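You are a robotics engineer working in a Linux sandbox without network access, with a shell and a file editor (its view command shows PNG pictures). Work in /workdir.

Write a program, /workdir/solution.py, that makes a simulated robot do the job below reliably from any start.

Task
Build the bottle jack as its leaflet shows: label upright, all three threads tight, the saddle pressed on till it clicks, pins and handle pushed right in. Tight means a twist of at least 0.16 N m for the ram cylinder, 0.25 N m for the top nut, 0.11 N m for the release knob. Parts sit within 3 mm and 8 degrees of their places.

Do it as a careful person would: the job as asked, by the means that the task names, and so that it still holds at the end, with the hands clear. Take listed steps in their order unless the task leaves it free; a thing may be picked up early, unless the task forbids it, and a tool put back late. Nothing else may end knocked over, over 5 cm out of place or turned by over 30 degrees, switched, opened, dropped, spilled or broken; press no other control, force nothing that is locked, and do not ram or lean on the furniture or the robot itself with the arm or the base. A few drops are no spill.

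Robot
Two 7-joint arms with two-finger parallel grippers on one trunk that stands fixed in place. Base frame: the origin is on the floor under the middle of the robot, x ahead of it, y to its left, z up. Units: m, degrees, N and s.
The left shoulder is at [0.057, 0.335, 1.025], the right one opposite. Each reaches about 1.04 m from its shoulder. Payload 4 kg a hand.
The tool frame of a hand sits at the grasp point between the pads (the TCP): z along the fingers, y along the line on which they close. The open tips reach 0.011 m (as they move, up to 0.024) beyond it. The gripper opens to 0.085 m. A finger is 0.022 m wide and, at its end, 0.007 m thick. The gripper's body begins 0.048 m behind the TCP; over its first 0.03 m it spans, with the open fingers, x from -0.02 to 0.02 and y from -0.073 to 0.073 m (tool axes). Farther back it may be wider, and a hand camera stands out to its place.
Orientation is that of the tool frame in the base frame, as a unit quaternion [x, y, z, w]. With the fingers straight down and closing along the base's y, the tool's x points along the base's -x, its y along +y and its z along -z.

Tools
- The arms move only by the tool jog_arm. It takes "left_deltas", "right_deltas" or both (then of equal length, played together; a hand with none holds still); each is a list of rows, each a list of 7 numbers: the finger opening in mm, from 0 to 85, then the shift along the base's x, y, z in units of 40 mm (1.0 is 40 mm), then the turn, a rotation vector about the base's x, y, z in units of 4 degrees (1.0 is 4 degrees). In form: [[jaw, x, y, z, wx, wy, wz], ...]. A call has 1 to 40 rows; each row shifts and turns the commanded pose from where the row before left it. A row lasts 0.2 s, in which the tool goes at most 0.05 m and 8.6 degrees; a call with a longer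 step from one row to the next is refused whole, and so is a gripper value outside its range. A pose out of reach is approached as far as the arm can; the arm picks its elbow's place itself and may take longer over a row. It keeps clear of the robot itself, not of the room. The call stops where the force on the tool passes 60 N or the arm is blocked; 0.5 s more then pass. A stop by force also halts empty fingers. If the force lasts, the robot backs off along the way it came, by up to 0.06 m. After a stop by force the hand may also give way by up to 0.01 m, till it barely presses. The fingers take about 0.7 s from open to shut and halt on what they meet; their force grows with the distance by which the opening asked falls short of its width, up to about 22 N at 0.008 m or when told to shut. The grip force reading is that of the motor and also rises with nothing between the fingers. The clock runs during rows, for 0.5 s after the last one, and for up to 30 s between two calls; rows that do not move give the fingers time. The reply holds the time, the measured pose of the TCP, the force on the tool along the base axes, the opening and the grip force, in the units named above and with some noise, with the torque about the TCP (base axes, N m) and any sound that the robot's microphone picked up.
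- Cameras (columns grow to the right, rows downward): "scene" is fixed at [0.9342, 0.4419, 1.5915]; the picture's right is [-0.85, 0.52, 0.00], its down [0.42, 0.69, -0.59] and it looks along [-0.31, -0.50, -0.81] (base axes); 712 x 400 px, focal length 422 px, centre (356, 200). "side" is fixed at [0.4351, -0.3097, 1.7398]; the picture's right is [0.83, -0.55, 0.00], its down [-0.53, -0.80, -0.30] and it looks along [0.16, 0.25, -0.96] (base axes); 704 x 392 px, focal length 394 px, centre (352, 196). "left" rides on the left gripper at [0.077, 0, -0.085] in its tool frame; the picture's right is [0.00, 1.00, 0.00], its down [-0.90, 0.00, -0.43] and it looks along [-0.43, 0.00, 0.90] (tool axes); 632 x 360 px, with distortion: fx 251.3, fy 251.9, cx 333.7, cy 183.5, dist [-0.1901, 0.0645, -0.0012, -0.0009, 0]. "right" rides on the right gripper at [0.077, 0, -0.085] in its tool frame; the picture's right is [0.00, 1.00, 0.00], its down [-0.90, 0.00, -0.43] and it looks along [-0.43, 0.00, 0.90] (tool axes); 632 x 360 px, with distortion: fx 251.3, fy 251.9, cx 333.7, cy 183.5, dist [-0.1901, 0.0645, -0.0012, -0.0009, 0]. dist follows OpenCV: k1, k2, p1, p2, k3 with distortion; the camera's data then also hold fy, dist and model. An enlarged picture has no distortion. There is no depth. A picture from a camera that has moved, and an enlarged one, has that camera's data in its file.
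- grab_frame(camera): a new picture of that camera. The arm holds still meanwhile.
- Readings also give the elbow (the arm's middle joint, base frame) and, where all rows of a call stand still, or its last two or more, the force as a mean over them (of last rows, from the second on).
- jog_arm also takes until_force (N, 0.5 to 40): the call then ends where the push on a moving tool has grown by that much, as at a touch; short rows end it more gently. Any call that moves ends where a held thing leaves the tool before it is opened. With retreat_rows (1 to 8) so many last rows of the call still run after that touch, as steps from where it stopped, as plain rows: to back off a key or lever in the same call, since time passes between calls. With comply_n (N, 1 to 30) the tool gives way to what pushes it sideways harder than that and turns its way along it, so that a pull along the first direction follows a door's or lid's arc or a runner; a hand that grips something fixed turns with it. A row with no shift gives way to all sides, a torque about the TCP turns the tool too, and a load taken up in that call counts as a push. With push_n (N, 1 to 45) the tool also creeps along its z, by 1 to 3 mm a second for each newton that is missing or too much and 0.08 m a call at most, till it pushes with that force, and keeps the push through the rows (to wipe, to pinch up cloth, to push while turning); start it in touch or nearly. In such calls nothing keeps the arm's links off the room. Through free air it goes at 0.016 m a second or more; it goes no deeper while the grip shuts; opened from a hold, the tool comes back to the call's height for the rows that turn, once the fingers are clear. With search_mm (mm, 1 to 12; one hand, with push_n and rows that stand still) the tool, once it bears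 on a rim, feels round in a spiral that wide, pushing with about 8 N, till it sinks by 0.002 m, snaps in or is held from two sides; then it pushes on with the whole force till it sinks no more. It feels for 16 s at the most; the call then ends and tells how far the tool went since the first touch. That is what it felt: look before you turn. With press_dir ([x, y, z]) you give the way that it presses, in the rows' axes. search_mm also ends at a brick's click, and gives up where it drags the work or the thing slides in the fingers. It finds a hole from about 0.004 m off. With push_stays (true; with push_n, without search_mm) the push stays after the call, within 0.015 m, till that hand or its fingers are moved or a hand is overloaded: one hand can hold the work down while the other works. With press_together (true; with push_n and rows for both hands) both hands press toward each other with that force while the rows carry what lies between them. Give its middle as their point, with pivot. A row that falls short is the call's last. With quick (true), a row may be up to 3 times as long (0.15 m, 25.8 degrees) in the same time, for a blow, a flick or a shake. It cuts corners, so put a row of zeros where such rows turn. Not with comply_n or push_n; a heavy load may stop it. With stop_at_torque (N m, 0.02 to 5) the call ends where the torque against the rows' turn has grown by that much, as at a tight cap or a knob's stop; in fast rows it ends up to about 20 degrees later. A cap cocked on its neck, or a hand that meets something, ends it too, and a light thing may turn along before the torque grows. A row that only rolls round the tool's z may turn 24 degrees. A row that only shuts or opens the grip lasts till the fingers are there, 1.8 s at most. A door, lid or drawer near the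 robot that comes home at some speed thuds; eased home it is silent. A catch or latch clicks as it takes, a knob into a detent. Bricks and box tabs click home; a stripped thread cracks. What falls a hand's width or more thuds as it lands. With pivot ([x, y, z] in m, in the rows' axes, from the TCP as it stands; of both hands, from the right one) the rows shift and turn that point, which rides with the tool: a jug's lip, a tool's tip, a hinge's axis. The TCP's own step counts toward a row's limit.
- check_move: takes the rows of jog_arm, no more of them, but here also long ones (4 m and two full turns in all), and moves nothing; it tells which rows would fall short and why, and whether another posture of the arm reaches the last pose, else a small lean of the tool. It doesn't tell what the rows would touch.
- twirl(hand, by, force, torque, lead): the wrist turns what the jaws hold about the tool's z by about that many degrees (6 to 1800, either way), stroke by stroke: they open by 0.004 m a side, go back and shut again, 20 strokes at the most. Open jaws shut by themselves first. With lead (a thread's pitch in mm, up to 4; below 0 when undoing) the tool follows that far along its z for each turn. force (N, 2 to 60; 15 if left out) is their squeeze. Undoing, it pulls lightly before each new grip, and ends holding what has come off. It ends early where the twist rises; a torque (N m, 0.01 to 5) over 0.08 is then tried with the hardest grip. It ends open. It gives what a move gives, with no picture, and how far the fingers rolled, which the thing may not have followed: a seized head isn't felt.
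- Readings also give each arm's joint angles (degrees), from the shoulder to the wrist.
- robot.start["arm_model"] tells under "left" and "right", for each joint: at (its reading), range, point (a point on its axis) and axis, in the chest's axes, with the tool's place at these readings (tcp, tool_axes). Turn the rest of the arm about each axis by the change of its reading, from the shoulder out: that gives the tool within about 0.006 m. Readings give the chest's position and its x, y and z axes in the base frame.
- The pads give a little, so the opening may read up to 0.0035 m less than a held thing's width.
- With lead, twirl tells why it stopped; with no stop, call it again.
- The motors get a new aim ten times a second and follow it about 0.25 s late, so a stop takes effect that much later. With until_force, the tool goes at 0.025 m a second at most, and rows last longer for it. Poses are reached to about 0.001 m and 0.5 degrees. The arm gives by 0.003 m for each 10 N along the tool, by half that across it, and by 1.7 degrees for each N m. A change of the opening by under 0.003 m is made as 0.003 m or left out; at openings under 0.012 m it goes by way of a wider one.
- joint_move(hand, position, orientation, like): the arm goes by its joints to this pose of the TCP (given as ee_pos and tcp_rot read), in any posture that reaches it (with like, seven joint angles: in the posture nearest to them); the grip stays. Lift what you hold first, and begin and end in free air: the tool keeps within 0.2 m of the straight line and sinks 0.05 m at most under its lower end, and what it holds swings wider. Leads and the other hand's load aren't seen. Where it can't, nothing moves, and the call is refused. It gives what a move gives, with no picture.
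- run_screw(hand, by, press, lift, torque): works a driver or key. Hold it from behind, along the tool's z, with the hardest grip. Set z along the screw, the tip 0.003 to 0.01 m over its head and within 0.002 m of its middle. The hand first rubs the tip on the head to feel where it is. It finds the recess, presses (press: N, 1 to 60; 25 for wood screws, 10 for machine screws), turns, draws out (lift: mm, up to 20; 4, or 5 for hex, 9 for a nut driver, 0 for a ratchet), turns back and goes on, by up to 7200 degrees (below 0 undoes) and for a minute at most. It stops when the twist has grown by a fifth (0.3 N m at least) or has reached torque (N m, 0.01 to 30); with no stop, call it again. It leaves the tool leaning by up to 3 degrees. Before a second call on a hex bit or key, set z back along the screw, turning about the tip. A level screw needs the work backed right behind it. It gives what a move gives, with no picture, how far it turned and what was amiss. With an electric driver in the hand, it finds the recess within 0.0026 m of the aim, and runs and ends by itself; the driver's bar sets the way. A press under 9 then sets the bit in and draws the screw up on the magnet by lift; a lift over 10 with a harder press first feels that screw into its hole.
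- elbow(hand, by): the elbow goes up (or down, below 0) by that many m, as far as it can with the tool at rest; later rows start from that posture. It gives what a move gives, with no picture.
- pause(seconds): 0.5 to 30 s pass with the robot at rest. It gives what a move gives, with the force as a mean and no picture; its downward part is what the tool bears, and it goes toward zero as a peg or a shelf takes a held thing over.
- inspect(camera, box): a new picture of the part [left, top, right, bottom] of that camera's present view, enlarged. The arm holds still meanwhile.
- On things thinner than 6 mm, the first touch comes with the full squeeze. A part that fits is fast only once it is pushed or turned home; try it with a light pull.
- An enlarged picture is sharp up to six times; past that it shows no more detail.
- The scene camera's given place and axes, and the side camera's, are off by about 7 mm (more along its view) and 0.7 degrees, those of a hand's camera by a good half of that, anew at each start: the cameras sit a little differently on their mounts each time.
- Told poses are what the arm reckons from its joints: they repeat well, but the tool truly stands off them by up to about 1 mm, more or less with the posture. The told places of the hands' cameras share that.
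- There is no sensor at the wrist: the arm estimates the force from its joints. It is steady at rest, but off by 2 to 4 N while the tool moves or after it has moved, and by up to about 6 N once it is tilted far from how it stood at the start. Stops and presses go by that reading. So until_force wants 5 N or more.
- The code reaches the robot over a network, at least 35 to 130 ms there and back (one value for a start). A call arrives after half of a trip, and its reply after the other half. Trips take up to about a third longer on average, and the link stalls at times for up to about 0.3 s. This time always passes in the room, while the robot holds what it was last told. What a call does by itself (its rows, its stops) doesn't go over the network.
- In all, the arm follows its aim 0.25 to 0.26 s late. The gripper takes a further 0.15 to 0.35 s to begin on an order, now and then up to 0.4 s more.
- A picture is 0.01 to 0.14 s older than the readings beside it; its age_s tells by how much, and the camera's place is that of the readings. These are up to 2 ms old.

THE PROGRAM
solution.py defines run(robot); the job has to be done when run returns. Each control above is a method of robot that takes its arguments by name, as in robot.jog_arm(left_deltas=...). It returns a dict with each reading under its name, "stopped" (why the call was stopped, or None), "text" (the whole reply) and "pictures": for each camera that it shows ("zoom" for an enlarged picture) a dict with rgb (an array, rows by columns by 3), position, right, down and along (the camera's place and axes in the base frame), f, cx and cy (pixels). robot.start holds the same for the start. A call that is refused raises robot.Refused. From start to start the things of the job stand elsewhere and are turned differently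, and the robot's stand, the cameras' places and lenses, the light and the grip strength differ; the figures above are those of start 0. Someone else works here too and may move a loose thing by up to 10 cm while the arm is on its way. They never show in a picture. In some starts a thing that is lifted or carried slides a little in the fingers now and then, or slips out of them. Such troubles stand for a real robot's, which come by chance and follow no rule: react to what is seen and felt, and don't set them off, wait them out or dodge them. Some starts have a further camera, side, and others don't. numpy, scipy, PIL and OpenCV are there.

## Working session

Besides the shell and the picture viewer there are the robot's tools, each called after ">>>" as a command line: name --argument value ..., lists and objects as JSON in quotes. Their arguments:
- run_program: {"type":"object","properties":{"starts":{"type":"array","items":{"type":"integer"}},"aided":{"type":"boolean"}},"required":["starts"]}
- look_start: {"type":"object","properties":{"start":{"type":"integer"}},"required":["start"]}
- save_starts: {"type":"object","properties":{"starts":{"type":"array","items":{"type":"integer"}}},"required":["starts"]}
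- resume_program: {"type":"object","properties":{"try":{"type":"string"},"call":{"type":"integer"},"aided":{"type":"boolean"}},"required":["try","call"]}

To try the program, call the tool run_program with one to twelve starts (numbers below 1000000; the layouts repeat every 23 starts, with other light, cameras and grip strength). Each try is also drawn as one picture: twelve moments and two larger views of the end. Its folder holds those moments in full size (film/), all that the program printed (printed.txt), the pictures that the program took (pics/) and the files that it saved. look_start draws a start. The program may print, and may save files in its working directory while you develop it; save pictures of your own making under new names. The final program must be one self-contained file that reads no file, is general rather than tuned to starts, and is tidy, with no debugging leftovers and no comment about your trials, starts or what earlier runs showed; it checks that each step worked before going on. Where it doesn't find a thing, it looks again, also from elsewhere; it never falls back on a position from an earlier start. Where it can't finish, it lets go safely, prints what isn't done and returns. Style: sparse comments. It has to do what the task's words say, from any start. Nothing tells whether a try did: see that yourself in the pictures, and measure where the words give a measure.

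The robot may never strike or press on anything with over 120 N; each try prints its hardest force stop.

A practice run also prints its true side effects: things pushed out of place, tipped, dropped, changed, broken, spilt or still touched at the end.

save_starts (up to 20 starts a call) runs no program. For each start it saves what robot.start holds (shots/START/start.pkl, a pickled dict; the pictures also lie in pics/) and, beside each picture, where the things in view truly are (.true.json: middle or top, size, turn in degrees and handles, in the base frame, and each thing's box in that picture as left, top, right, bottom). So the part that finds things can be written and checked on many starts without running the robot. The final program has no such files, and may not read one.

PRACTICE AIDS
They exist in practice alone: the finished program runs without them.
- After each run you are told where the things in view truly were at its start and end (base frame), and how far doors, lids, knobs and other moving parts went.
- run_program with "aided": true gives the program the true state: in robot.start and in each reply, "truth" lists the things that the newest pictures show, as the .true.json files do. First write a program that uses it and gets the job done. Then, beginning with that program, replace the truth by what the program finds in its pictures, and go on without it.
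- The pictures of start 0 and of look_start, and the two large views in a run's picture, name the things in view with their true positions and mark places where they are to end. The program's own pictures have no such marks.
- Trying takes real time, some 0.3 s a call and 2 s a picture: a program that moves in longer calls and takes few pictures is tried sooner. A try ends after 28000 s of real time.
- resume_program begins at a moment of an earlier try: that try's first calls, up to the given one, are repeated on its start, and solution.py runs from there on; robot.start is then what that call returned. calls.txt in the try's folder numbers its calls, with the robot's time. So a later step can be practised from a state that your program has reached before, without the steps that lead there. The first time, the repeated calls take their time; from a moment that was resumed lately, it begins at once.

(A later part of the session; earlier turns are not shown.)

```bash
cd /workdir; ls; wc -l src/*.py; cat src/00_head.py src/10_hand.py src/15_shapes.py
```

```text
__pycache__
exp
lib0.py
pics
runs
shots
solution.py
src
src_047
start0
tools
   328 src/00_head.py
    70 src/10_hand.py
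    38 src/15_shapes.py
   207 src/20_vision.py
   234 src/30_arm.py
   173 src/40_parts.py
   237 src/45_bench.py
   177 src/50_plan.py
   422 src/60_job.py
   145 src/90_dev.py
  2031 total
"""Builds the bottle jack with two arms, finding and checking every part by fitting its edges in pictures."""
import re
from collections import namedtuple
from contextlib import suppress
from functools import cached_property, lru_cache
from itertools import product

import cv2
import numpy as np
from scipy.spatial.transform import Rotation

MM = 0.001
X, Y, Z = np.eye(3)


# ---------------------------------------------------------------- geometry

def unit(v):
    v = np.asarray(v, float)
    return v / np.maximum(np.linalg.norm(v, axis=-1, keepdims=True), 1e-12)


def norm(v):
    return float(np.linalg.norm(v))


def wrap(degrees, period=360):
    return (degrees + period / 2) % period - period / 2


def shift(x=0.0, y=0.0, z=0.0):
    T = np.eye(4)
    T[:3, 3] = x if np.ndim(x) else (x, y, z)
    return T


def mm(x=0.0, y=0.0, z=0.0):
    return shift(x * MM, y * MM, z * MM)


def turn(axis, degrees, about=(0, 0, 0)):
    T = np.eye(4)
    T[:3, :3] = cv2.Rodrigues(unit(axis) * np.radians(degrees))[0]
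    T[:3, 3] = about - T[:3, :3] @ about
    return T


def frame(p, y, z):
    """The pose at p with that z axis and a y axis as near to y as it can be."""
    z = unit(z)
    x = unit(np.cross(y, z))
    T = shift(p)
    T[:3, :3] = np.c_[x, np.cross(z, x), z]
    return T


def inv(T):
    out = np.eye(4)
    out[:3, :3] = T[:3, :3].T
    out[:3, 3] = -T[:3, :3].T @ T[:3, 3]
    return out


def apply(T, points):
    return np.asarray(points) @ T[:3, :3].T + T[:3, 3]


def pos(T):
    return T[:3, 3].copy()


def yaw_of(T):
    return np.degrees(np.arctan2(T[1, 0], T[0, 0]))


def angle(a, b):
    return float(np.degrees(np.arccos(np.clip(unit(a) @ unit(b), -1, 1))))


def rotvec(R):
    return Rotation.from_matrix(R[:3, :3]).as_rotvec()


def twist_of(T):
    return np.r_[T[:3, 3], rotvec(T)]


def from_twist(v):
    T = shift(v[:3])
    T[:3, :3] = cv2.Rodrigues(np.array(v[3:], float))[0]
    return T


def blend(A, B, t):
    T = from_twist(np.r_[0, 0, 0, rotvec(B[:3, :3] @ A[:3, :3].T) * t]) @ A
    T[:3, 3] = pos(A) + (pos(B) - pos(A)) * t
    return T


def apart(A, B):
    """Distance and angle in degrees between two poses."""
    return norm(pos(A) - pos(B)), np.degrees(norm(rotvec(inv(A) @ B)))


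def adjoint(T):
    R = T[:3, :3]
    return np.block([[R, np.cross(pos(T), R.T).T], [0 * R, R]])


def slack(F, along, about):
    """Weighs a small motion by how far, in mm and degrees, it may go along and about the axes of F."""
    return adjoint(inv(F)) / np.r_[np.ones(3) * along * MM, np.ones(3) * np.radians(about)][:, None]


EYE = np.eye(4)
ALONG_X = turn(Y, 90)
ALONG_Y = turn(X, -90)


class Solid:
    """A box (three half sizes) or a tube (inner radius, outer radius, half length) about the origin of T."""

    def __init__(self, T, size, tube=False):
        self.T, self.size, self.tube = T, np.asarray(size, float), tube
        self.radius = norm(self.size[1:] if tube else self.size)
        half = np.abs(T[:3, :3]) @ (self.size[[1, 1, 2]] if tube else self.size)
        self.low, self.high = T[:3, 3] - half, T[:3, 3] + half

    def moved(self, T):
        return Solid(T @ self.T, self.size, self.tube)

    def local(self, points):
        return (points - self.T[:3, 3]) @ self.T[:3, :3]

    def distance(self, points):
        p = self.local(points)
        if self.tube:
            inner, outer, half = self.size
            r = np.hypot(p[:, 0], p[:, 1])
            d = np.c_[np.maximum(r - outer, inner - r) if inner else r - outer, np.abs(p[:, 2]) - half]
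        else:
            d = np.abs(p) - self.size
        return np.linalg.norm(np.maximum(d, 0), axis=1) + np.minimum(d.max(1), 0)

    def hides(self, points, eye, skin=0.7 * MM):
        p = self.local(points)
        d = self.local(eye) - p + 1e-12
        axes = [2] if self.tube else [0, 1, 2]
        half = np.maximum(self.size[axes] - skin, 0.2 * MM)
        a, b = (-half - p[:, axes]) / d[:, axes], (half - p[:, axes]) / d[:, axes]
        near, far = np.maximum(np.minimum(a, b).max(1), 0), np.minimum(np.maximum(a, b).min(1), 1)
        if not self.tube:
            return near < far
        dd = (d[:, :2] ** 2).sum(1)
        mid = -(p[:, :2] * d[:, :2]).sum(1) / dd
        miss = (p[:, :2] ** 2).sum(1) - mid ** 2 * dd
        out = np.sqrt(np.maximum((self.size[1] - skin) ** 2 - miss, 0) / dd)
        near, far = np.maximum(near, mid - out), np.minimum(far, mid + out)
        if not self.size[0]:
            return near < far
        bore = np.sqrt(np.maximum((self.size[0] + skin) ** 2 - miss, 0) / dd)
        return (near < far) & ((near < mid - bore) | (far > mid + bore))

    def surface(self, spacing):
        def ticks(half):
            return np.linspace(-half, half, int(np.ceil(2 * half / spacing)) + 1)
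        if not self.tube:
            grid = np.stack(np.meshgrid(*map(ticks, self.size)), -1).reshape(-1, 3)
            return apply(self.T, grid[(np.abs(grid) > self.size - 1e-9).any(1)])
        inner, outer, half = self.size
        radii = (inner + outer) / 2 + ticks((outer - inner) / 2)
        circles = [(outer, z) for z in ticks(half)] + [(r, z) for r in radii[:-1] for z in (-half, half)]
        return apply(self.T, np.concatenate([circle(r, z, int(6.3 * r / spacing) + 1) for r, z in circles]))


def circle(r, z, count):
    a = np.arange(count) * 2 * np.pi / count
    return np.c_[r * np.cos(a), r * np.sin(a), np.full(count, z)]


def block(x0, x1, y0, y1, z0, z1, T=EYE):
    return Solid(T @ mm((x0 + x1) / 2, (y0 + y1) / 2, (z0 + z1) / 2), np.abs([x1 - x0, y1 - y0, z1 - z0]) * MM / 2)


def tube(inner, outer, z0, z1, T=EYE):
    return Solid(T @ mm(z=(z0 + z1) / 2), np.array([inner, outer, (z1 - z0) / 2]) * MM, True)


def hidden(points, eye, solids):
    out = np.zeros(len(points), bool)
    if not len(points):
        return out
    middle = points.mean(0)
    reach = np.sqrt(((points - middle) ** 2).sum(1).max())
    ray = eye - middle
    for s in solids:
        c = s.T[:3, 3] - middle
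        if norm(c - ray * np.clip(c @ ray / (ray @ ray), 0, 1)) < reach + s.radius:
            out |= s.hides(points, eye)
    return out


def clearance(points, solids, reach):
    """The distance of each point from the nearest solid, up to reach."""
    flat = points.reshape(-1, 3)
    order = np.argsort(flat[:, 2])
    flat = flat[order]
    x, y, z = np.ascontiguousarray(flat.T)
    low, high = flat.min(0) - reach, flat.max(0) + reach
    nearest = np.full(len(flat), reach)
    for s in solids:
        if (s.low < high).all() and (s.high > low).all():
            (x0, y0, z0), (x1, y1, z1) = s.low - reach, s.high + reach
            a, b = np.searchsorted(z, (z0, z1))
            i = a + np.flatnonzero((x[a:b] > x0) & (x[a:b] < x1) & (y[a:b] > y0) & (y[a:b] < y1))
            if len(i):
                nearest[i] = np.minimum(nearest[i], s.distance(flat[i]))
    out = np.empty(len(flat))
    out[order] = nearest
    return out.reshape(points.shape[:-1])


Edges = namedtuple("Edges", "at along weight")


class Shape:
    """Skins, for their creases and outlines, and plain solids, for what they hide or hit. Sizes are in mm."""

    def __init__(self, *pieces):
        pieces = [p for piece in pieces for p in (piece if isinstance(piece, list) else [piece])]
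        self.solids = [p for p in pieces if isinstance(p, Solid)]
        skins = [p for p in pieces if not isinstance(p, Solid)]
        self.at, self.along, self.length, self.left, self.right = map(np.concatenate, zip(*skins))
        self.levels = [(normals * self.at).sum(1) for normals in (self.left, self.right)]
        self.sharp = (self.left * self.right).sum(1) < 0.85
        self.centre = (self.at.min(0) + self.at.max(0)) / 2
        self.radius = np.linalg.norm(self.at - self.centre, axis=1).max()
        self.hull = np.concatenate([s.surface(6 * MM) for s in self.solids] or [self.at])

    def placed(self, T):
        return [s.moved(T) for s in self.solids]

    def seen(self, T, eye, others=(), count=None):
        """The edges that show from eye, in the shape's own frame; with count, about that many samples of them."""
        local = apply(inv(T), eye)
        a, b = (normals @ local > level for normals, level in zip((self.left, self.right), self.levels))
        i = np.flatnonzero((a != b) | (self.sharp & a))
        weight = self.length[i] * np.where(a[i] != b[i], 1.0, 0.5)
        if count and count < len(i):
            i = i[np.searchsorted(np.cumsum(weight), (np.arange(count) + 0.5) / count * weight.sum())]
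            weight = np.full(count, weight.sum() / count)
        shows = ~hidden(self.at[i], local, self.solids) & ~hidden(apply(T, self.at[i]), eye, others)
        return Edges(self.at[i[shows]], self.along[i[shows]], weight[shows])


def loft(rings, T=EYE, spacing=2.5 * MM):
    """Edge samples of the skin over closed rings, each with the normals of the faces on its two sides."""
    v = apply(T, np.array(rings) * MM)
    nxt = np.roll(v, -1, 1)
    face = unit(np.cross(nxt[1:] - v[:-1], v[1:] - nxt[:-1]))
    start = np.r_[v[1:-1].reshape(-1, 3), v[:-1].reshape(-1, 3)]
    end = np.r_[nxt[1:-1].reshape(-1, 3), v[1:].reshape(-1, 3)]
    left = np.r_[face[:-1].reshape(-1, 3), face.reshape(-1, 3)]
    right = np.r_[face[1:].reshape(-1, 3), np.roll(face, 1, 1).reshape(-1, 3)]
    length = np.linalg.norm(end - start, axis=1)
    count = np.where((left * right).sum(1) < 0.9999, np.ceil(length / spacing), 0).astype(int)
    i = np.repeat(np.arange(len(count)), count)
    t = (np.arange(len(i)) - (np.cumsum(count) - count)[i] + 0.5) / count[i]
    return start[i] + (end - start)[i] * t[:, None], unit(end - start)[i], length[i] / count[i], left[i], right[i]


def lathe(profile, T=EYE, sides=48):
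    """The profile (radius, height) runs outward along the bottom, up the outside and inward along the top."""
    return loft([circle(r, z, sides) for r, z in profile], T)


def prism(outline, z0, z1, bevel=0.0, T=EYE):
    outline = np.array(outline, float)
    middle = (outline.min(0) + outline.max(0)) / 2
    half = outline.max(0) - middle
    inset = middle + (outline - middle) * (1 - bevel / half)
    levels = [(outline * 0 + middle, z0), (inset, z0), (outline, z0 + bevel),
              (outline, z1 - bevel), (inset, z1), (outline * 0 + middle, z1)]
    if not bevel:
        levels = levels[:2] + levels[4:]
    return loft([np.c_[o, np.full(len(o), z)] for o, z in levels], T)


def rectangle(x0, x1, y0, y1, radius=0.0):
    corners = [(x1 - radius, y1 - radius), (x0 + radius, y1 - radius), (x0 + radius, y0 + radius), (x1 - radius, y0 + radius)]
    arc = np.radians(np.linspace(0, 90, 7) if radius else [0])
    return [(x + radius * np.cos(a + k * np.pi / 2), y + radius * np.sin(a + k * np.pi / 2))
            for k, (x, y) in enumerate(corners) for a in arc]


def barrel(inner, outer, z0, z1, bevel=0.0, mouth=0.0, T=EYE):
    middle = (inner + outer) / 2 if inner else 0
    profile = [(middle, z0), (outer - bevel, z0), (outer, z0 + bevel), (outer, z1 - bevel), (outer - bevel, z1)]
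    if inner:
        profile += [(inner + mouth, z1), (inner, z1 - mouth), (inner, z0 + mouth), (inner + mouth, z0)]
    profile.append((middle, z0 if inner else z1))
    profile = [p for p, before in zip(profile, [None] + profile) if p != before]
    return [lathe(profile, T), tube(inner, outer, z0, z1, T)]


def slab(x0, x1, y0, y1, z0, z1, bevel=0.0, radius=0.0):
    return [prism(rectangle(x0, x1, y0, y1, radius), z0, z1, bevel), block(x0, x1, y0, y1, z0, z1)]


def mouth(radius, bevel, T):
    """The rim of a hole that goes down T's z axis."""
    return lathe([(radius + 2, 0), (radius + bevel, 0), (radius, -bevel), (radius, -2)], T, 32)


def cross_hole(y, z, half):
    return [mouth(5.4, 1, mm(side * half, y, z) @ turn(Y, side * 90)) for side in (-1, 1)]


def clevis_head(y, z0, z1):
    outline = [(10, -z0), (-10, -z0), (-10, 2 - z1), (-8, -z1), (8, -z1), (10, 2 - z1)]
    return [prism(outline, -6, 6, 0.4, mm(0, y) @ turn(Z, 90) @ ALONG_Y), block(-6, 6, y - 10, y + 10, z0, z1),
            *cross_hole(y, z1 - 11, 6)]


def torus(middle, thick):
    a = np.radians(np.arange(-1, 17) * 22.5)
    return [lathe(np.c_[middle + thick * np.cos(a), thick + thick * np.sin(a)]),
            tube(middle - thick, middle + thick, 0, 2 * thick)]

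# ---------------------------------------------------------------- the gripper

MOUNT = frame([0.077, 0, -0.0845], [-0.9026, 0, -0.4305], [-0.4305, 0, 0.9026])


def tip_reach(opening):
    """How far the fingertips stand beyond the TCP at that opening, in mm."""
    return np.sqrt(57.5 ** 2 - (opening / 2 - 5.7) ** 2) - 33


def link(a, b, thick, wide):
    a, b = np.array([0, *a]), np.array([0, *b])
    return block(-thick, thick, -wide, wide, -thick / 2, norm(b - a) + thick / 2, frame(a * MM, X, b - a))


@lru_cache(None)
def gripper(opening):
    """Pads and the rest of the hand as solids in the tool frame; the opening is in whole mm."""
    y, tip = opening / 2, tip_reach(opening)
    knuckle = np.array([y + 7.5, tip - 44.5])
    swing = np.arctan2(37, 44) - np.arctan2(knuckle[0] - 13.2, knuckle[1] + 77.5)
    crank = np.array([30.6, -83.5]) + 31.8 * np.array([np.cos(swing - 0.13), np.sin(swing - 0.13)])
    pads = [block(-11, 11, y, y + 7.5, tip - 37.5, tip)]
    body = [block(-8, 8, y + 7, y + 13, tip - 40, tip - 9),
            block(-13.5, 13.5, y + 1, y + 29, tip - 56, tip - 38),
            link((13.2, -77.5), knuckle, 6, 19.5),
            link(crank, knuckle + (18, -6.5), 6, 14),
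            link((30.6, -83.5), crank, 7, 10)]
    pads, body = ([s.moved(turn(Z, a)) for s in side for a in (0, 180)] for side in (pads, body))
    body += [block(-30, 30, -38, 38, -100, -64), tube(0, 43, -220, -88),
             block(30, 100, -24, 24, -128, -72), block(0, 85, -48, 48, -205, -140)]
    return pads, body


@lru_cache(None)
def hand_points(opening, coarse):
    """Points over the hand, each with the room that it needs."""
    pads, body = gripper(opening)
    groups = [(pads + [body[0], body[5]], 4, 0.8), (body[1:5] + body[6:10], 8, 3), (body[10:], 14, 8)]
    return np.concatenate([np.c_[p, np.full(len(p), margin * MM)] for solids, spacing, margin in groups
                           for p in (s.surface(spacing * MM * (2 if coarse else 1)) for s in solids)])


@lru_cache(None)
def hand_corners(opening):
    """The corners of the pads, the knuckles and the camera, with the room that each needs over the table."""
    pads, body = gripper(opening)
    groups = [(pads, 1.7), ([body[1], body[3], body[6], body[8]], 8), (body[-2:], 15)]
    signs = np.array(list(product((-1, 1), repeat=3)))
    return np.concatenate([np.c_[apply(s.T, signs * s.size), np.full(8, floor * MM)] for solids, floor in groups for s in solids])


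def pad_faces(opening):
    """The edges of the pads' light side faces, which the hand's camera always sees."""
    y, tip = opening / 2, tip_reach(opening)
    lines = [((y + 1.5, tip - 36), (y + 1.5, tip - 4)), ((y + 6.6, tip - 36), (y + 6.6, tip - 13)),
             ((y + 2, tip - 37), (y + 6.1, tip - 37))]
    lines = np.array([[(11, side * y, z) for y, z in line] for line in lines for side in (-1, 1)]) * MM
    at = np.linspace(lines[:, 0], lines[:, 1], 12)
    span = np.broadcast_to(lines[:, 1] - lines[:, 0], at.shape).reshape(-1, 3)
    return Edges(at.reshape(-1, 3), unit(span), np.sqrt(np.linalg.norm(span, axis=1) * 0.03) / 12)


def pad_patches(opening):
    """Points on those light faces, and points on the dark fingers round them."""
    y, tip = opening / 2, tip_reach(opening)
    light = [(a, b) for a in (2.4, 5.7) for b in (16, 23, 30, 35.8)]
    dark = [(7.8, 18), (7.8, 24), (7.8, 30), (0.4, 20), (0.4, 30), (4, 38.6)]
    return [np.array([(11, side * (y + a), tip - b) for a, b in patch for side in (-1, 1)]) * MM for patch in (light, dark)]


# ---------------------------------------------------------------- the things, each with its leading end at z = 0

BASE = Shape(slab(-60, 40, -105, 37, 0, 16, 0.6, 12), barrel(28.5, 33, 15, 31, 1.1, 1.3), barrel(16.3, 20.2, 15, 30, 0.4, 1),
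             tube(20, 29, 15, 19.8), clevis_head(-54, 15, 96), barrel(7.2, 12, 15, 56, 1, 1, mm(0, -84)),
             barrel(4.1, 10, 15, 28, 0.8, 0.8, mm(-43, -44)))
KNOB = Shape(barrel(0, 4, 0, 17, 0.6), barrel(0, 12.3, 16, 27, 0.6))
O_RING = Shape(torus(26, 2))
WIPER = Shape(torus(14.6, 2.1))
CYLINDER = Shape(barrel(12.5, 16, 0, 118, 0.9, 0.3),
                 [lathe([(16, z - 2), (16, z - 0.7), (15.2, z), (16, z + 0.7), (16, z + 2)]) for z in (10.7, 107.3)])
TANK = Shape(barrel(25, 28, 0, 100, 0.6, 0.6))
RAM = Shape(barrel(0, 12, 0, 149, 1), mouth(6, 1, mm(z=149)))
NUT = Shape(barrel(12.3, 28.3, 0, 12, 1), prism(circle(25.3, 0, 6)[:, :2], 11, 26, 0.6), tube(17.1, 22.5, 12, 26),
            mouth(17.1, 1, mm(z=26)), mouth(12.3, 0.5, mm(z=21.3)), tube(12.3, 18, 12, 21.3),
            [block(-12.6, 12.6, 18, 21.9, 12, 26, turn(Z, a)) for a in range(0, 360, 60)])
SADDLE = Shape(barrel(0, 5.8, 0, 11, 0.8), barrel(0, 18, 10, 20, 0.8))
PLUNGER = Shape(barrel(0, 7, 0, 58, 0.8), clevis_head(0, 57, 80))
LEVER = Shape(slab(-9.5, 9.5, -43.5, 14, 0, 25, 0.4), cross_hole(0, 11, 9.5), cross_hole(-30, 11, 9.5),
              barrel(8, 10.5, -81.5, -43, 0.8, 0.8, mm(z=14) @ ALONG_Y))
PIN = Shape(barrel(0, 5, 0, 31, 1), barrel(0, 8, 30, 40, 0.8))
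HANDLE = Shape(barrel(5.5, 7.5, 0, 121, 0.8), barrel(0, 10, 120, 190, 1.5))


def pedestal(x, y, outer, spigot):
    return [*barrel(0, outer, 17, 27, 0.3, T=mm(x, y)), tube(0, spigot, 27, 30, mm(x, y))]


def cradle(x0, x1, y, half, top):
    return [p for side in (-1, 1) for p in slab(x0, x1, *sorted((y + side * half, y + side * (half - 3.5))), 17, top)]


SEAL_BOARD = Shape(slab(-130, 130, -88, 88, 0, 18, 0.6, 4), pedestal(-91, -45, 26.8, 22.5), pedestal(-79, 52, 15.5, 11),
                   mouth(16.5, 0.5, mm(91, -46, 18)), mouth(12.5, 0.5, mm(8, 52, 18)))
PUMP_BOARD = Shape(slab(-125, 125, -95, 95, 0, 18, 0.6, 4), [p for y in (62, 4) for p in cradle(-92, -68, y, 9, 35)],
                   [p for x in (-65, 0, 60) for p in cradle(x - 8, x + 8, -65, 12.5, 38)],
                   mouth(7.5, 0.5, mm(39, 65, 18)), mouth(6.5, 0.5, mm(99, 66, 18)), mouth(4.5, 0.5, mm(98, 4, 18)))
```

```bash
cd /workdir; cat src/60_job.py
```

```text
# ---------------------------------------------------------------- the job

LOOKOUTS = [(0.50, 0.22, 1.17), (0.60, 0.15, 1.06), (0.44, 0.30, 1.10), (0.56, 0.30, 1.13)]
NUDGES = [(0, 0), (0, 0), (1, 0), (-1, 0), (0, 1), (0, -1), (2, 0), (-2, 0), (0, 2), (0, -2)]
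Thread = namedtuple("Thread", "lead torque grips stroke")
THREADS = {"release knob": Thread(1.25, 0.19, (twists(25, 15), (28, 208)), 75),
           "ram cylinder": Thread(1.5, 0.28, (twists(31.8, 92), ROUND), 0),
           "top nut": Thread(1.5, 0.38, (twists(44, 13.5), range(0, 360, 60)), 0)}
PUSHED = ("post pin", "plunger pin", "handle")


class Job:
    def __init__(self, robot):
        self.arms = [Arm(robot, name) for name in ("left", "right")]
        self.arms[0].partner, self.arms[1].partner = self.arms[::-1]
        self.bench, self.surveys = Bench(), 0

    # ---- getting about

    def swing(self, arm, postures, T):
        *vias, q = find_route(arm, postures, self.bench.obstacles() + arm.partner.bulk(arm.partner.q))
        for via in vias:
            arm.swing(via)
        arm.swing(q, T)

    def park(self, arm):
        if np.abs(arm.q - arm.home).max() > 3:
            self.swing(arm, [arm.home], arm.park)

    def travel(self, arm, postures, T):
        self.park(arm.partner)
        self.swing(arm, postures, T)

    def approach(self, stance):
        arm, opening = stance.arm, stance.hold.width + stance.hold.gap
        if opening < arm.opening - 3:
            arm.grip(opening)
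        self.travel(arm, stance.postures[:, 0], stance.tool @ mm(z=-BACK))
        if abs(opening - arm.opening) > 3:
            arm.grip(opening)

    def close_in(self, arm, tool):
        arm.engaged = True
        legs = [(tool @ mm(z=-BACK + 10), 10), (tool @ mm(z=-7), 5), (tool, 2)]
        if not arm.glide(legs, 9) and apart(arm.T, tool)[0] > 2.5 * MM:
            raise Trouble(f"the {arm.name} hand met something on its way in")

    def let_go(self, arm):
        part, arm.load = arm.load, None
        part.T = arm.T @ arm.held
        arm.grip(arm.hold.width + arm.hold.gap * 0.7)
        self.withdraw(arm)

    def withdraw(self, arm):
        arm.glide([(arm.aim @ mm(z=-8), 3), (arm.aim @ mm(z=-BACK), 10)], None)
        arm.engaged = False

    def survey(self, due):
        """Looks over the table, from one place after another, till the base and the part that is due are found."""
        for _ in LOOKOUTS:
            x, y, z = LOOKOUTS[self.surveys % len(LOOKOUTS)]
            self.surveys += 1
            for arm in sorted(self.arms, key=lambda arm: arm.side * arm.T[1, 3]):
                T = upright((x, y * arm.side, z), X)
                postures, strain = arm.linkage.postures([T])
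                self.swing(arm, postures[strain.argmin()], T)
                arm.grip(85)
            self.bench.survey(self.arms, due)
            if self.bench.base.T is not None and due.T is not None:
                return
        raise Stuck(f"the {due.name if self.bench.base.T is not None else 'base'} is nowhere to be seen")

    # ---- carrying

    def starts(self, part):
        poses = [part.T] + [part.reversed()] * part.either_end
        solids, level = self.bench.obstacles(part), self.bench.level(part.centre)
        out = Z * 28 * MM
        if part.fitted:
            place = self.bench.base.T @ part.goal
            out = place[:3, 2] * (part.clear + HOVER) * MM - (part.centre - apply(place, part.shape.centre))
        leans = [turn(Y, a, part.middle) for a in ((0, 12, -12) if part.shape is LEVER else (0,))]
        return [Site(part, T, out, level, solids, lean=lean) for T in poses for lean in leans]

    def goals(self, part):
        place, solids = self.bench.base.T @ part.goal, self.bench.obstacles(part)
        return [Site(part, place @ mm(z=short), place[:3, 2] * (part.clear + HOVER - short) * MM, TABLE, solids, 1.5 * k,
                     pos(place @ mm(z=part.clear))) for k, short in enumerate(part.shorts)]

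    def stops(self, part, grips=None):
        solids, sites = self.bench.obstacles(part), []
        for (x, y), (k, (rest, span)) in product(self.bench.free_spots(part), enumerate(part.rests)):
            for yaw in range(0, span or (360 if len(part.spins) == 1 else 1), 30):
                T = shift(x, y, TABLE) @ turn(Z, yaw) @ rest
                if clearance(apply(T, part.shape.hull[::4]), solids, 0.02).min() > 0.015:
                    sites.append(Site(part, T, Z * 25 * MM, TABLE - part.soft * 8 * MM, solids, 3 + 2 * bool(k), grips=grips))
        return sites

    def plan(self, part):
        starts, goals = self.starts(part), self.goals(part)
        move = first_move(starts, [], goals, self.arms)
        if not move or move.total > 7:
            move = first_move(starts, self.stops(part), goals, self.arms) or move
        if not move:
            raise Trouble(f"there is no way to take the {part.name} to its place")
        return move

    def take(self, part, site, stance):
        """Picks the part up, unless a close look shows that the plan has to be made anew."""
        arm, hold = stance.arm, stance.hold
        self.approach(stance)
        part.T = site.T @ inv(site.lean)
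        self.bench.spot(arm, part)
        tool = part.T @ site.lean @ inv(site.T) @ stance.tool
        distance, turned = apart(tool, stance.tool)
        if distance > 7 * MM or turned > 7:
            return False
        try:
            self.close_in(arm, tool @ hold.dip)
            self.squeeze(arm, part, hold)
        except Trouble:
            part.grips.shun(hold)
            raise
        arm.held = shift(pos(inv(arm.T) @ tool) * (1, 0, 1)) @ inv(stance.tool) @ site.T
        arm.load, arm.hold = part, hold
        part.T, part.fitted = None, False
        arm.glide([(shift(unit(site.out) * 5 * MM) @ tool, 1.5), (shift(site.out) @ tool, 6)], None)
        arm.engaged = False
        return True

    def squeeze(self, arm, part, hold):
        arm.grip(0)
        if abs(arm.opening - hold.width) > 2.5:
            if arm.opening < 2 and not part.soft:
                part.misses.append(part.centre)
            arm.grip(hold.width + hold.gap)
            raise Trouble(f"the fingers did not close on the {part.name}")

    def present_grips(self, arm):
        hold = arm.hold._replace(T=inv(arm.held), spot=apply(inv(arm.held), Z * 0.017))
        return Grips([hold], arm.load.spins)

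    def set_down(self, arm, site, stance):
        part, wanted = arm.load, stance.tool @ arm.held
        self.travel(arm, stance.postures[:, -1], stance.look)
        self.bench.spot_load(arm, arm.shoot(apply(arm.T @ arm.held, part.shape.hull), 14))
        wanted = shift(apply(site.T - wanted, part.shape.centre)) @ wanted
        tool = wanted @ inv(arm.held)
        arm.engaged = True
        arm.glide([(mm(z=15) @ tool, 6), (mm(z=5) @ tool, 3), (mm(z=-0.5) @ tool, 1.2)], 7)
        self.let_go(arm)
        part.T = wanted

    def set_aside(self, arm):
        """Puts the held part on a free spot of the table."""
        sites = sorted(self.stops(arm.load, self.present_grips(arm)), key=lambda site: site.toll + site.estimate(arm).min())
        for site in sites:
            stance = site.best([arm])
            if stance.cost < np.inf:
                return self.set_down(arm, site, stance)
        raise Trouble(f"there is no room to put the {arm.load.name} down")

    def insert(self, arm, site, stance):
        """Leads the held part into its place, with small shifts where it catches, and lets go of it."""
        part, bench = arm.load, self.bench
        place = bench.base.T @ part.goal
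        short = (inv(place) @ site.T)[2, 3] / MM
        spin = turn(Z, yaw_of(inv(place) @ stance.tool @ arm.held))
        self.travel(arm, stance.postures[:, -1], stance.look)
        depth = 0 if part.shape is CYLINDER else short
        for x, y in NUDGES:
            place = bench.spot_place(arm)
            if place is None:
                return self.set_aside(arm)

            def tool(height):
                return place @ mm(x * part.play, y * part.play, height) @ spin @ inv(arm.held)
            if gaps(hand_points(round(arm.opening), False), tool(short)[None], bench.obstacles(), MM)[0] < -2.5 * MM:
                return self.set_aside(arm)
            heights = [(part.clear + HOVER - 3, 8), (part.entry + 3, 5), (part.entry - 5, 1.2), (depth + 5, 4), (depth, 1.2)]
            arm.engaged = True
            arm.glide([(tool(max(height, depth)), step) for height, step in heights], 7)
            left = (inv(place) @ arm.T @ arm.held)[2, 3] / MM
            wrong_end = part.shape is CYLINDER and left < short / 2 - 0.7
            if left < short + 2.5 and not wrong_end:
                self.let_go(arm)
                part.T, part.fitted = place @ mm(z=min(left, part.drop)) @ spin, True
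                return
            arm.glide([(tool(min(left + 4, part.clear)), 2), (tool(part.clear + HOVER), 6), (stance.look, 8)], None)
            arm.engaged = False
            if wrong_end:
                arm.held, part.either_end = arm.held @ turn(Y, 180, CYLINDER.centre), False
                return self.set_aside(arm)
        raise Trouble(f"the {part.name} does not go in")

    def bring(self, part):
        for _ in range(8):
            if part.T is None:
                self.survey(part)
            if part.fitted:
                return
            self.carry(part, self.plan(part))
        raise Trouble(f"the {part.name} did not get to its place")

    def carry(self, part, move):
        if self.take(part, move.start, move.pick):
            put = self.set_down if move.end.target is None else self.insert
            put(move.pick.arm, move.end, move.place)

    # ---- working on a part that is in

    def stand_at(self, part, T, grips, sweep=0):
        """Takes a hand to the jack, ready to work on the part at T, and gives the arm and the tool's pose there."""
        before = self.bench.base.T
        stance = Site(part, T, np.zeros(3), TABLE, self.bench.obstacles(part), grips=grips, sweep=sweep).best(self.arms)
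        if stance.cost == np.inf:
            raise Trouble(f"no hand can get at the {part.name}")
        self.approach(stance)
        self.bench.spot_base(stance.arm)
        return stance.arm, self.bench.base.T @ inv(before) @ stance.tool

    def measure(self, part, arm, around):
        self.bench.spot_base(arm)
        height = self.bench.height(part, [arm], around)
        return self.miss(part) if height is None else height

    def miss(self, part):
        part.T, part.fitted = None, False
        raise Trouble(f"the {part.name} is not on the jack")

    def screw(self, part):
        thread, place = THREADS[part.name], self.bench.base.T @ part.goal
        spin = yaw_of(inv(place) @ part.T) if part.shape is NUT else 0
        arm, tool = self.stand_at(part, place @ mm(z=part.drop) @ turn(Z, spin), Grips(*thread.grips), thread.stroke)
        before = self.measure(part, arm, (0, part.drop, part.drop + 4))
        self.close_in(arm, tool)
        rolled, tight = 0, 0
        while tight < 2:
            if rolled > 2400:
                raise Trouble(f"the {part.name} does not get tight")
            if thread.stroke and rolled:
                arm.grip(thread.grips[0][0].width + 10)
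                arm.move(shift(z=max(arm.T[2, 3] - tool[2, 3], -part.drop * MM)) @ tool)
            arm.order("twirl", None, hand=arm.name, by=thread.stroke or 720, force=15, torque=thread.torque, lead=thread.lead)
            rolled += arm.rolled()
            tight = tight + 1 if "torque asked for" in arm.text else 0
            if "nothing" in arm.text:
                raise Trouble(f"the fingers missed the {part.name}")
        arm.grip(thread.grips[0][0].width + 10)
        self.withdraw(arm)
        arm.move(tool @ mm(z=-BACK))
        if self.measure(part, arm, (0, part.drop)) > max(2, before - part.drop / 2):
            raise Trouble(f"the {part.name} is not screwed down")

    def press(self, part, force, beyond):
        """Pushes the part down its axis with the fingertips; gives the arm, the height reached and what was heard."""
        top = part.shape.at[:, 2].max() / MM
        place = self.bench.base.T @ part.goal
        axis, above = place[:3, 2], max((inv(place) @ part.T)[2, 3] / MM, part.soft * part.shorts[0]) + 6
        if part.soft:
            grips = Grips(pokes(top, (0,), 28 if part.shape is WIPER else 44))
        else:
            grips = Grips(pokes(top, (45, 60, 75) if part.name in PUSHED else (0, 15, -15, 30)))
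        line = part.T if part.shape is HANDLE else place
        arm, tool = self.stand_at(part, shift(axis * above * MM - axis * (axis @ (pos(line) - pos(place)))) @ line, grips)
        self.close_in(arm, tool)
        arm.glide([(shift(-axis * (above + beyond) * MM) @ tool, 1)], force)
        reached, heard = above + axis @ (pos(arm.T) - pos(tool)) / MM, arm.text
        arm.move(tool, 4)
        self.withdraw(arm)
        return arm, reached, heard

    def click(self, part):
        for force in (20, 30, 40):
            arm, _, heard = self.press(part, force, 12)
            if "snap" in heard or "click" in heard:
                return self.measure(part, arm, (0,))
        raise Trouble(f"the {part.name} did not click")

    def push_home(self, part):
        for _ in range(3):
            arm, reached, _ = self.press(part, 6, 2.5)
            height = self.measure(part, arm, (0, 4, 8))
            if height < 1.8 if part.name in PUSHED else height < 3.5 or reached < 1.5:
                return
        raise Trouble(f"the {part.name} does not go right in")

    def turn_label(self, part):
        for _ in range(4):
            for arm in self.arms:
                self.park(arm)
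            views = [arm.shoot(apply(part.T, TANK.hull)) for arm in self.arms]
            others = self.bench.solids(part)
            for view in views:
                seen = fit(TANK, part.T, [view], lying(part, part.T), others)
                view.T = shift(pos(part.T) - pos(seen.T)) @ view.T
            part.T, sure = label_pose(part.T, views, others)
            if part.T[2, 2] < 0:
                return self.carry(part, self.plan(part))
            off = yaw_of(inv(self.bench.base.T) @ part.T)
            if sure and abs(off) < 4:
                return
            by = np.clip(off, -100, 100)
            arm, tool = self.stand_at(part, part.T, Grips(twists(55.6, 86, 14)), int(by))
            self.close_in(arm, tool)
            arm.grip(0)
            arm.move(tool @ turn(Z, by))
            arm.grip(68)
            self.withdraw(arm)
            part.T = part.T @ turn(Z, -by)
        raise Trouble("the label of the tank is not in sight")

    def finish(self, part):
        if part.name in THREADS:
            return self.screw(part)
        arm = min(self.arms, key=lambda arm: norm(pos(arm.T) - part.centre))
        self.bench.spot_base(arm)
        height = self.bench.height(part, [arm], sorted({0, part.drop, *part.shorts, part.entry / 2}))
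        if height is None and not part.soft:
            self.miss(part)
        if part.shape is SADDLE:
            self.click(part)
        elif height is None or height > 3.5 or part.name in PUSHED:
            self.push_home(part)
        if part.shape is TANK:
            self.turn_label(part)

    # ---- the whole

    def draw_base_in(self):
        """Slides the base a little nearer if no hand can stand upright over its middle."""
        bench, base = self.bench, self.bench.base

        def far(T):
            return min(norm((pos(T) - arm.linkage.shoulder)[:2]) for arm in self.arms) - 0.686
        if far(base.T) < 0:
            return
        others, hull = bench.obstacles(base), apply(base.T, BASE.hull[::2])
        ways = [way for way in np.array(list(product(range(-40, 1, 4), range(-40, 41, 4), [0]))) * MM
                if norm(way) < 0.042 and far(shift(way) @ base.T) < -2 * MM]
        way = max(ways, key=lambda way: clearance(np.r_[hull + way, hull + way / 2], others, 0.012).min() - norm(way) / 8)
        holds = pinches(66, 12, mm(z=24), bites=(3, 5), sides=(0,), tilts=range(-30, 31, 15))
        handle = Part("base", BASE, [], None, EYE, 0, middle=(0, 0, 24))
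        stance = Site(handle, base.T, np.zeros(3), TABLE, bench.obstacles(), grips=Grips(holds)).best(self.arms)
        if stance.cost == np.inf:
            raise Trouble("no hand can get at the base")
        arm, before = stance.arm, base.T
        self.approach(stance)
        bench.spot_base(arm)
        tool = base.T @ inv(before) @ stance.tool
        self.close_in(arm, tool)
        arm.grip(0)
        arm.move(shift(way + unit(way) * 2 * MM) @ tool, 3)
        arm.grip(78)
        bench.put(base, shift(way) @ base.T)
        self.withdraw(arm)
        bench.spot_base(arm)

    def recover(self):
        """Frees the hands: puts down what they hold and backs them out of the work."""
        for arm in self.arms:
            if arm.load:
                if arm.engaged:
                    arm.move(mm(z=25) @ arm.aim, 4, 15)
                self.set_aside(arm)
            elif arm.engaged:
                if arm.jaw == 0 and arm.opening > 2:
                    arm.grip(arm.opening + 9)
                self.withdraw(arm)

    def install(self, part):
        for attempt in range(8):
            try:
                self.recover()
                if attempt or part.T is None:
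                    self.survey(part)
                if not any(other.fitted for other in self.bench.parts):
                    self.draw_base_in()
                self.bring(part)
                return self.finish(part)
            except Trouble as trouble:
                print(f"{part.name}: {trouble}")
        raise Stuck(f"the {part.name} could not be fitted")

    def prepare(self):
        for arm in self.arms:
            for height in (1120, 1160, 1200):
                arm.move(mm(z=height - arm.T[2, 3] / MM) @ arm.aim, 30)
                if arm.calibrate():
                    break

    def leave(self):
        """Lets go of everything and takes the hands away."""
        with suppress(Trouble):
            self.recover()
        for arm in self.arms:
            with suppress(Trouble):
                if arm.load:
                    arm.move(shift(z=TABLE - arm.T[2, 3]) @ arm.aim, 5, 7)
                    self.let_go(arm)
        for arm in self.arms:
            try:
                self.park(arm)
            except Trouble:
                arm.move(mm(z=100) @ arm.aim, 10, 15)

    def run(self):
        steps = list(self.bench.parts)
        try:
            self.prepare()
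            while steps:
                self.install(steps[0])
                steps.pop(0)
        except (Stuck, Trouble) as reason:
            print(f"Stopped because {reason}. Not done:", ", ".join(part.name for part in steps))
        self.leave()


def run(robot):
    Job(robot).run()
```

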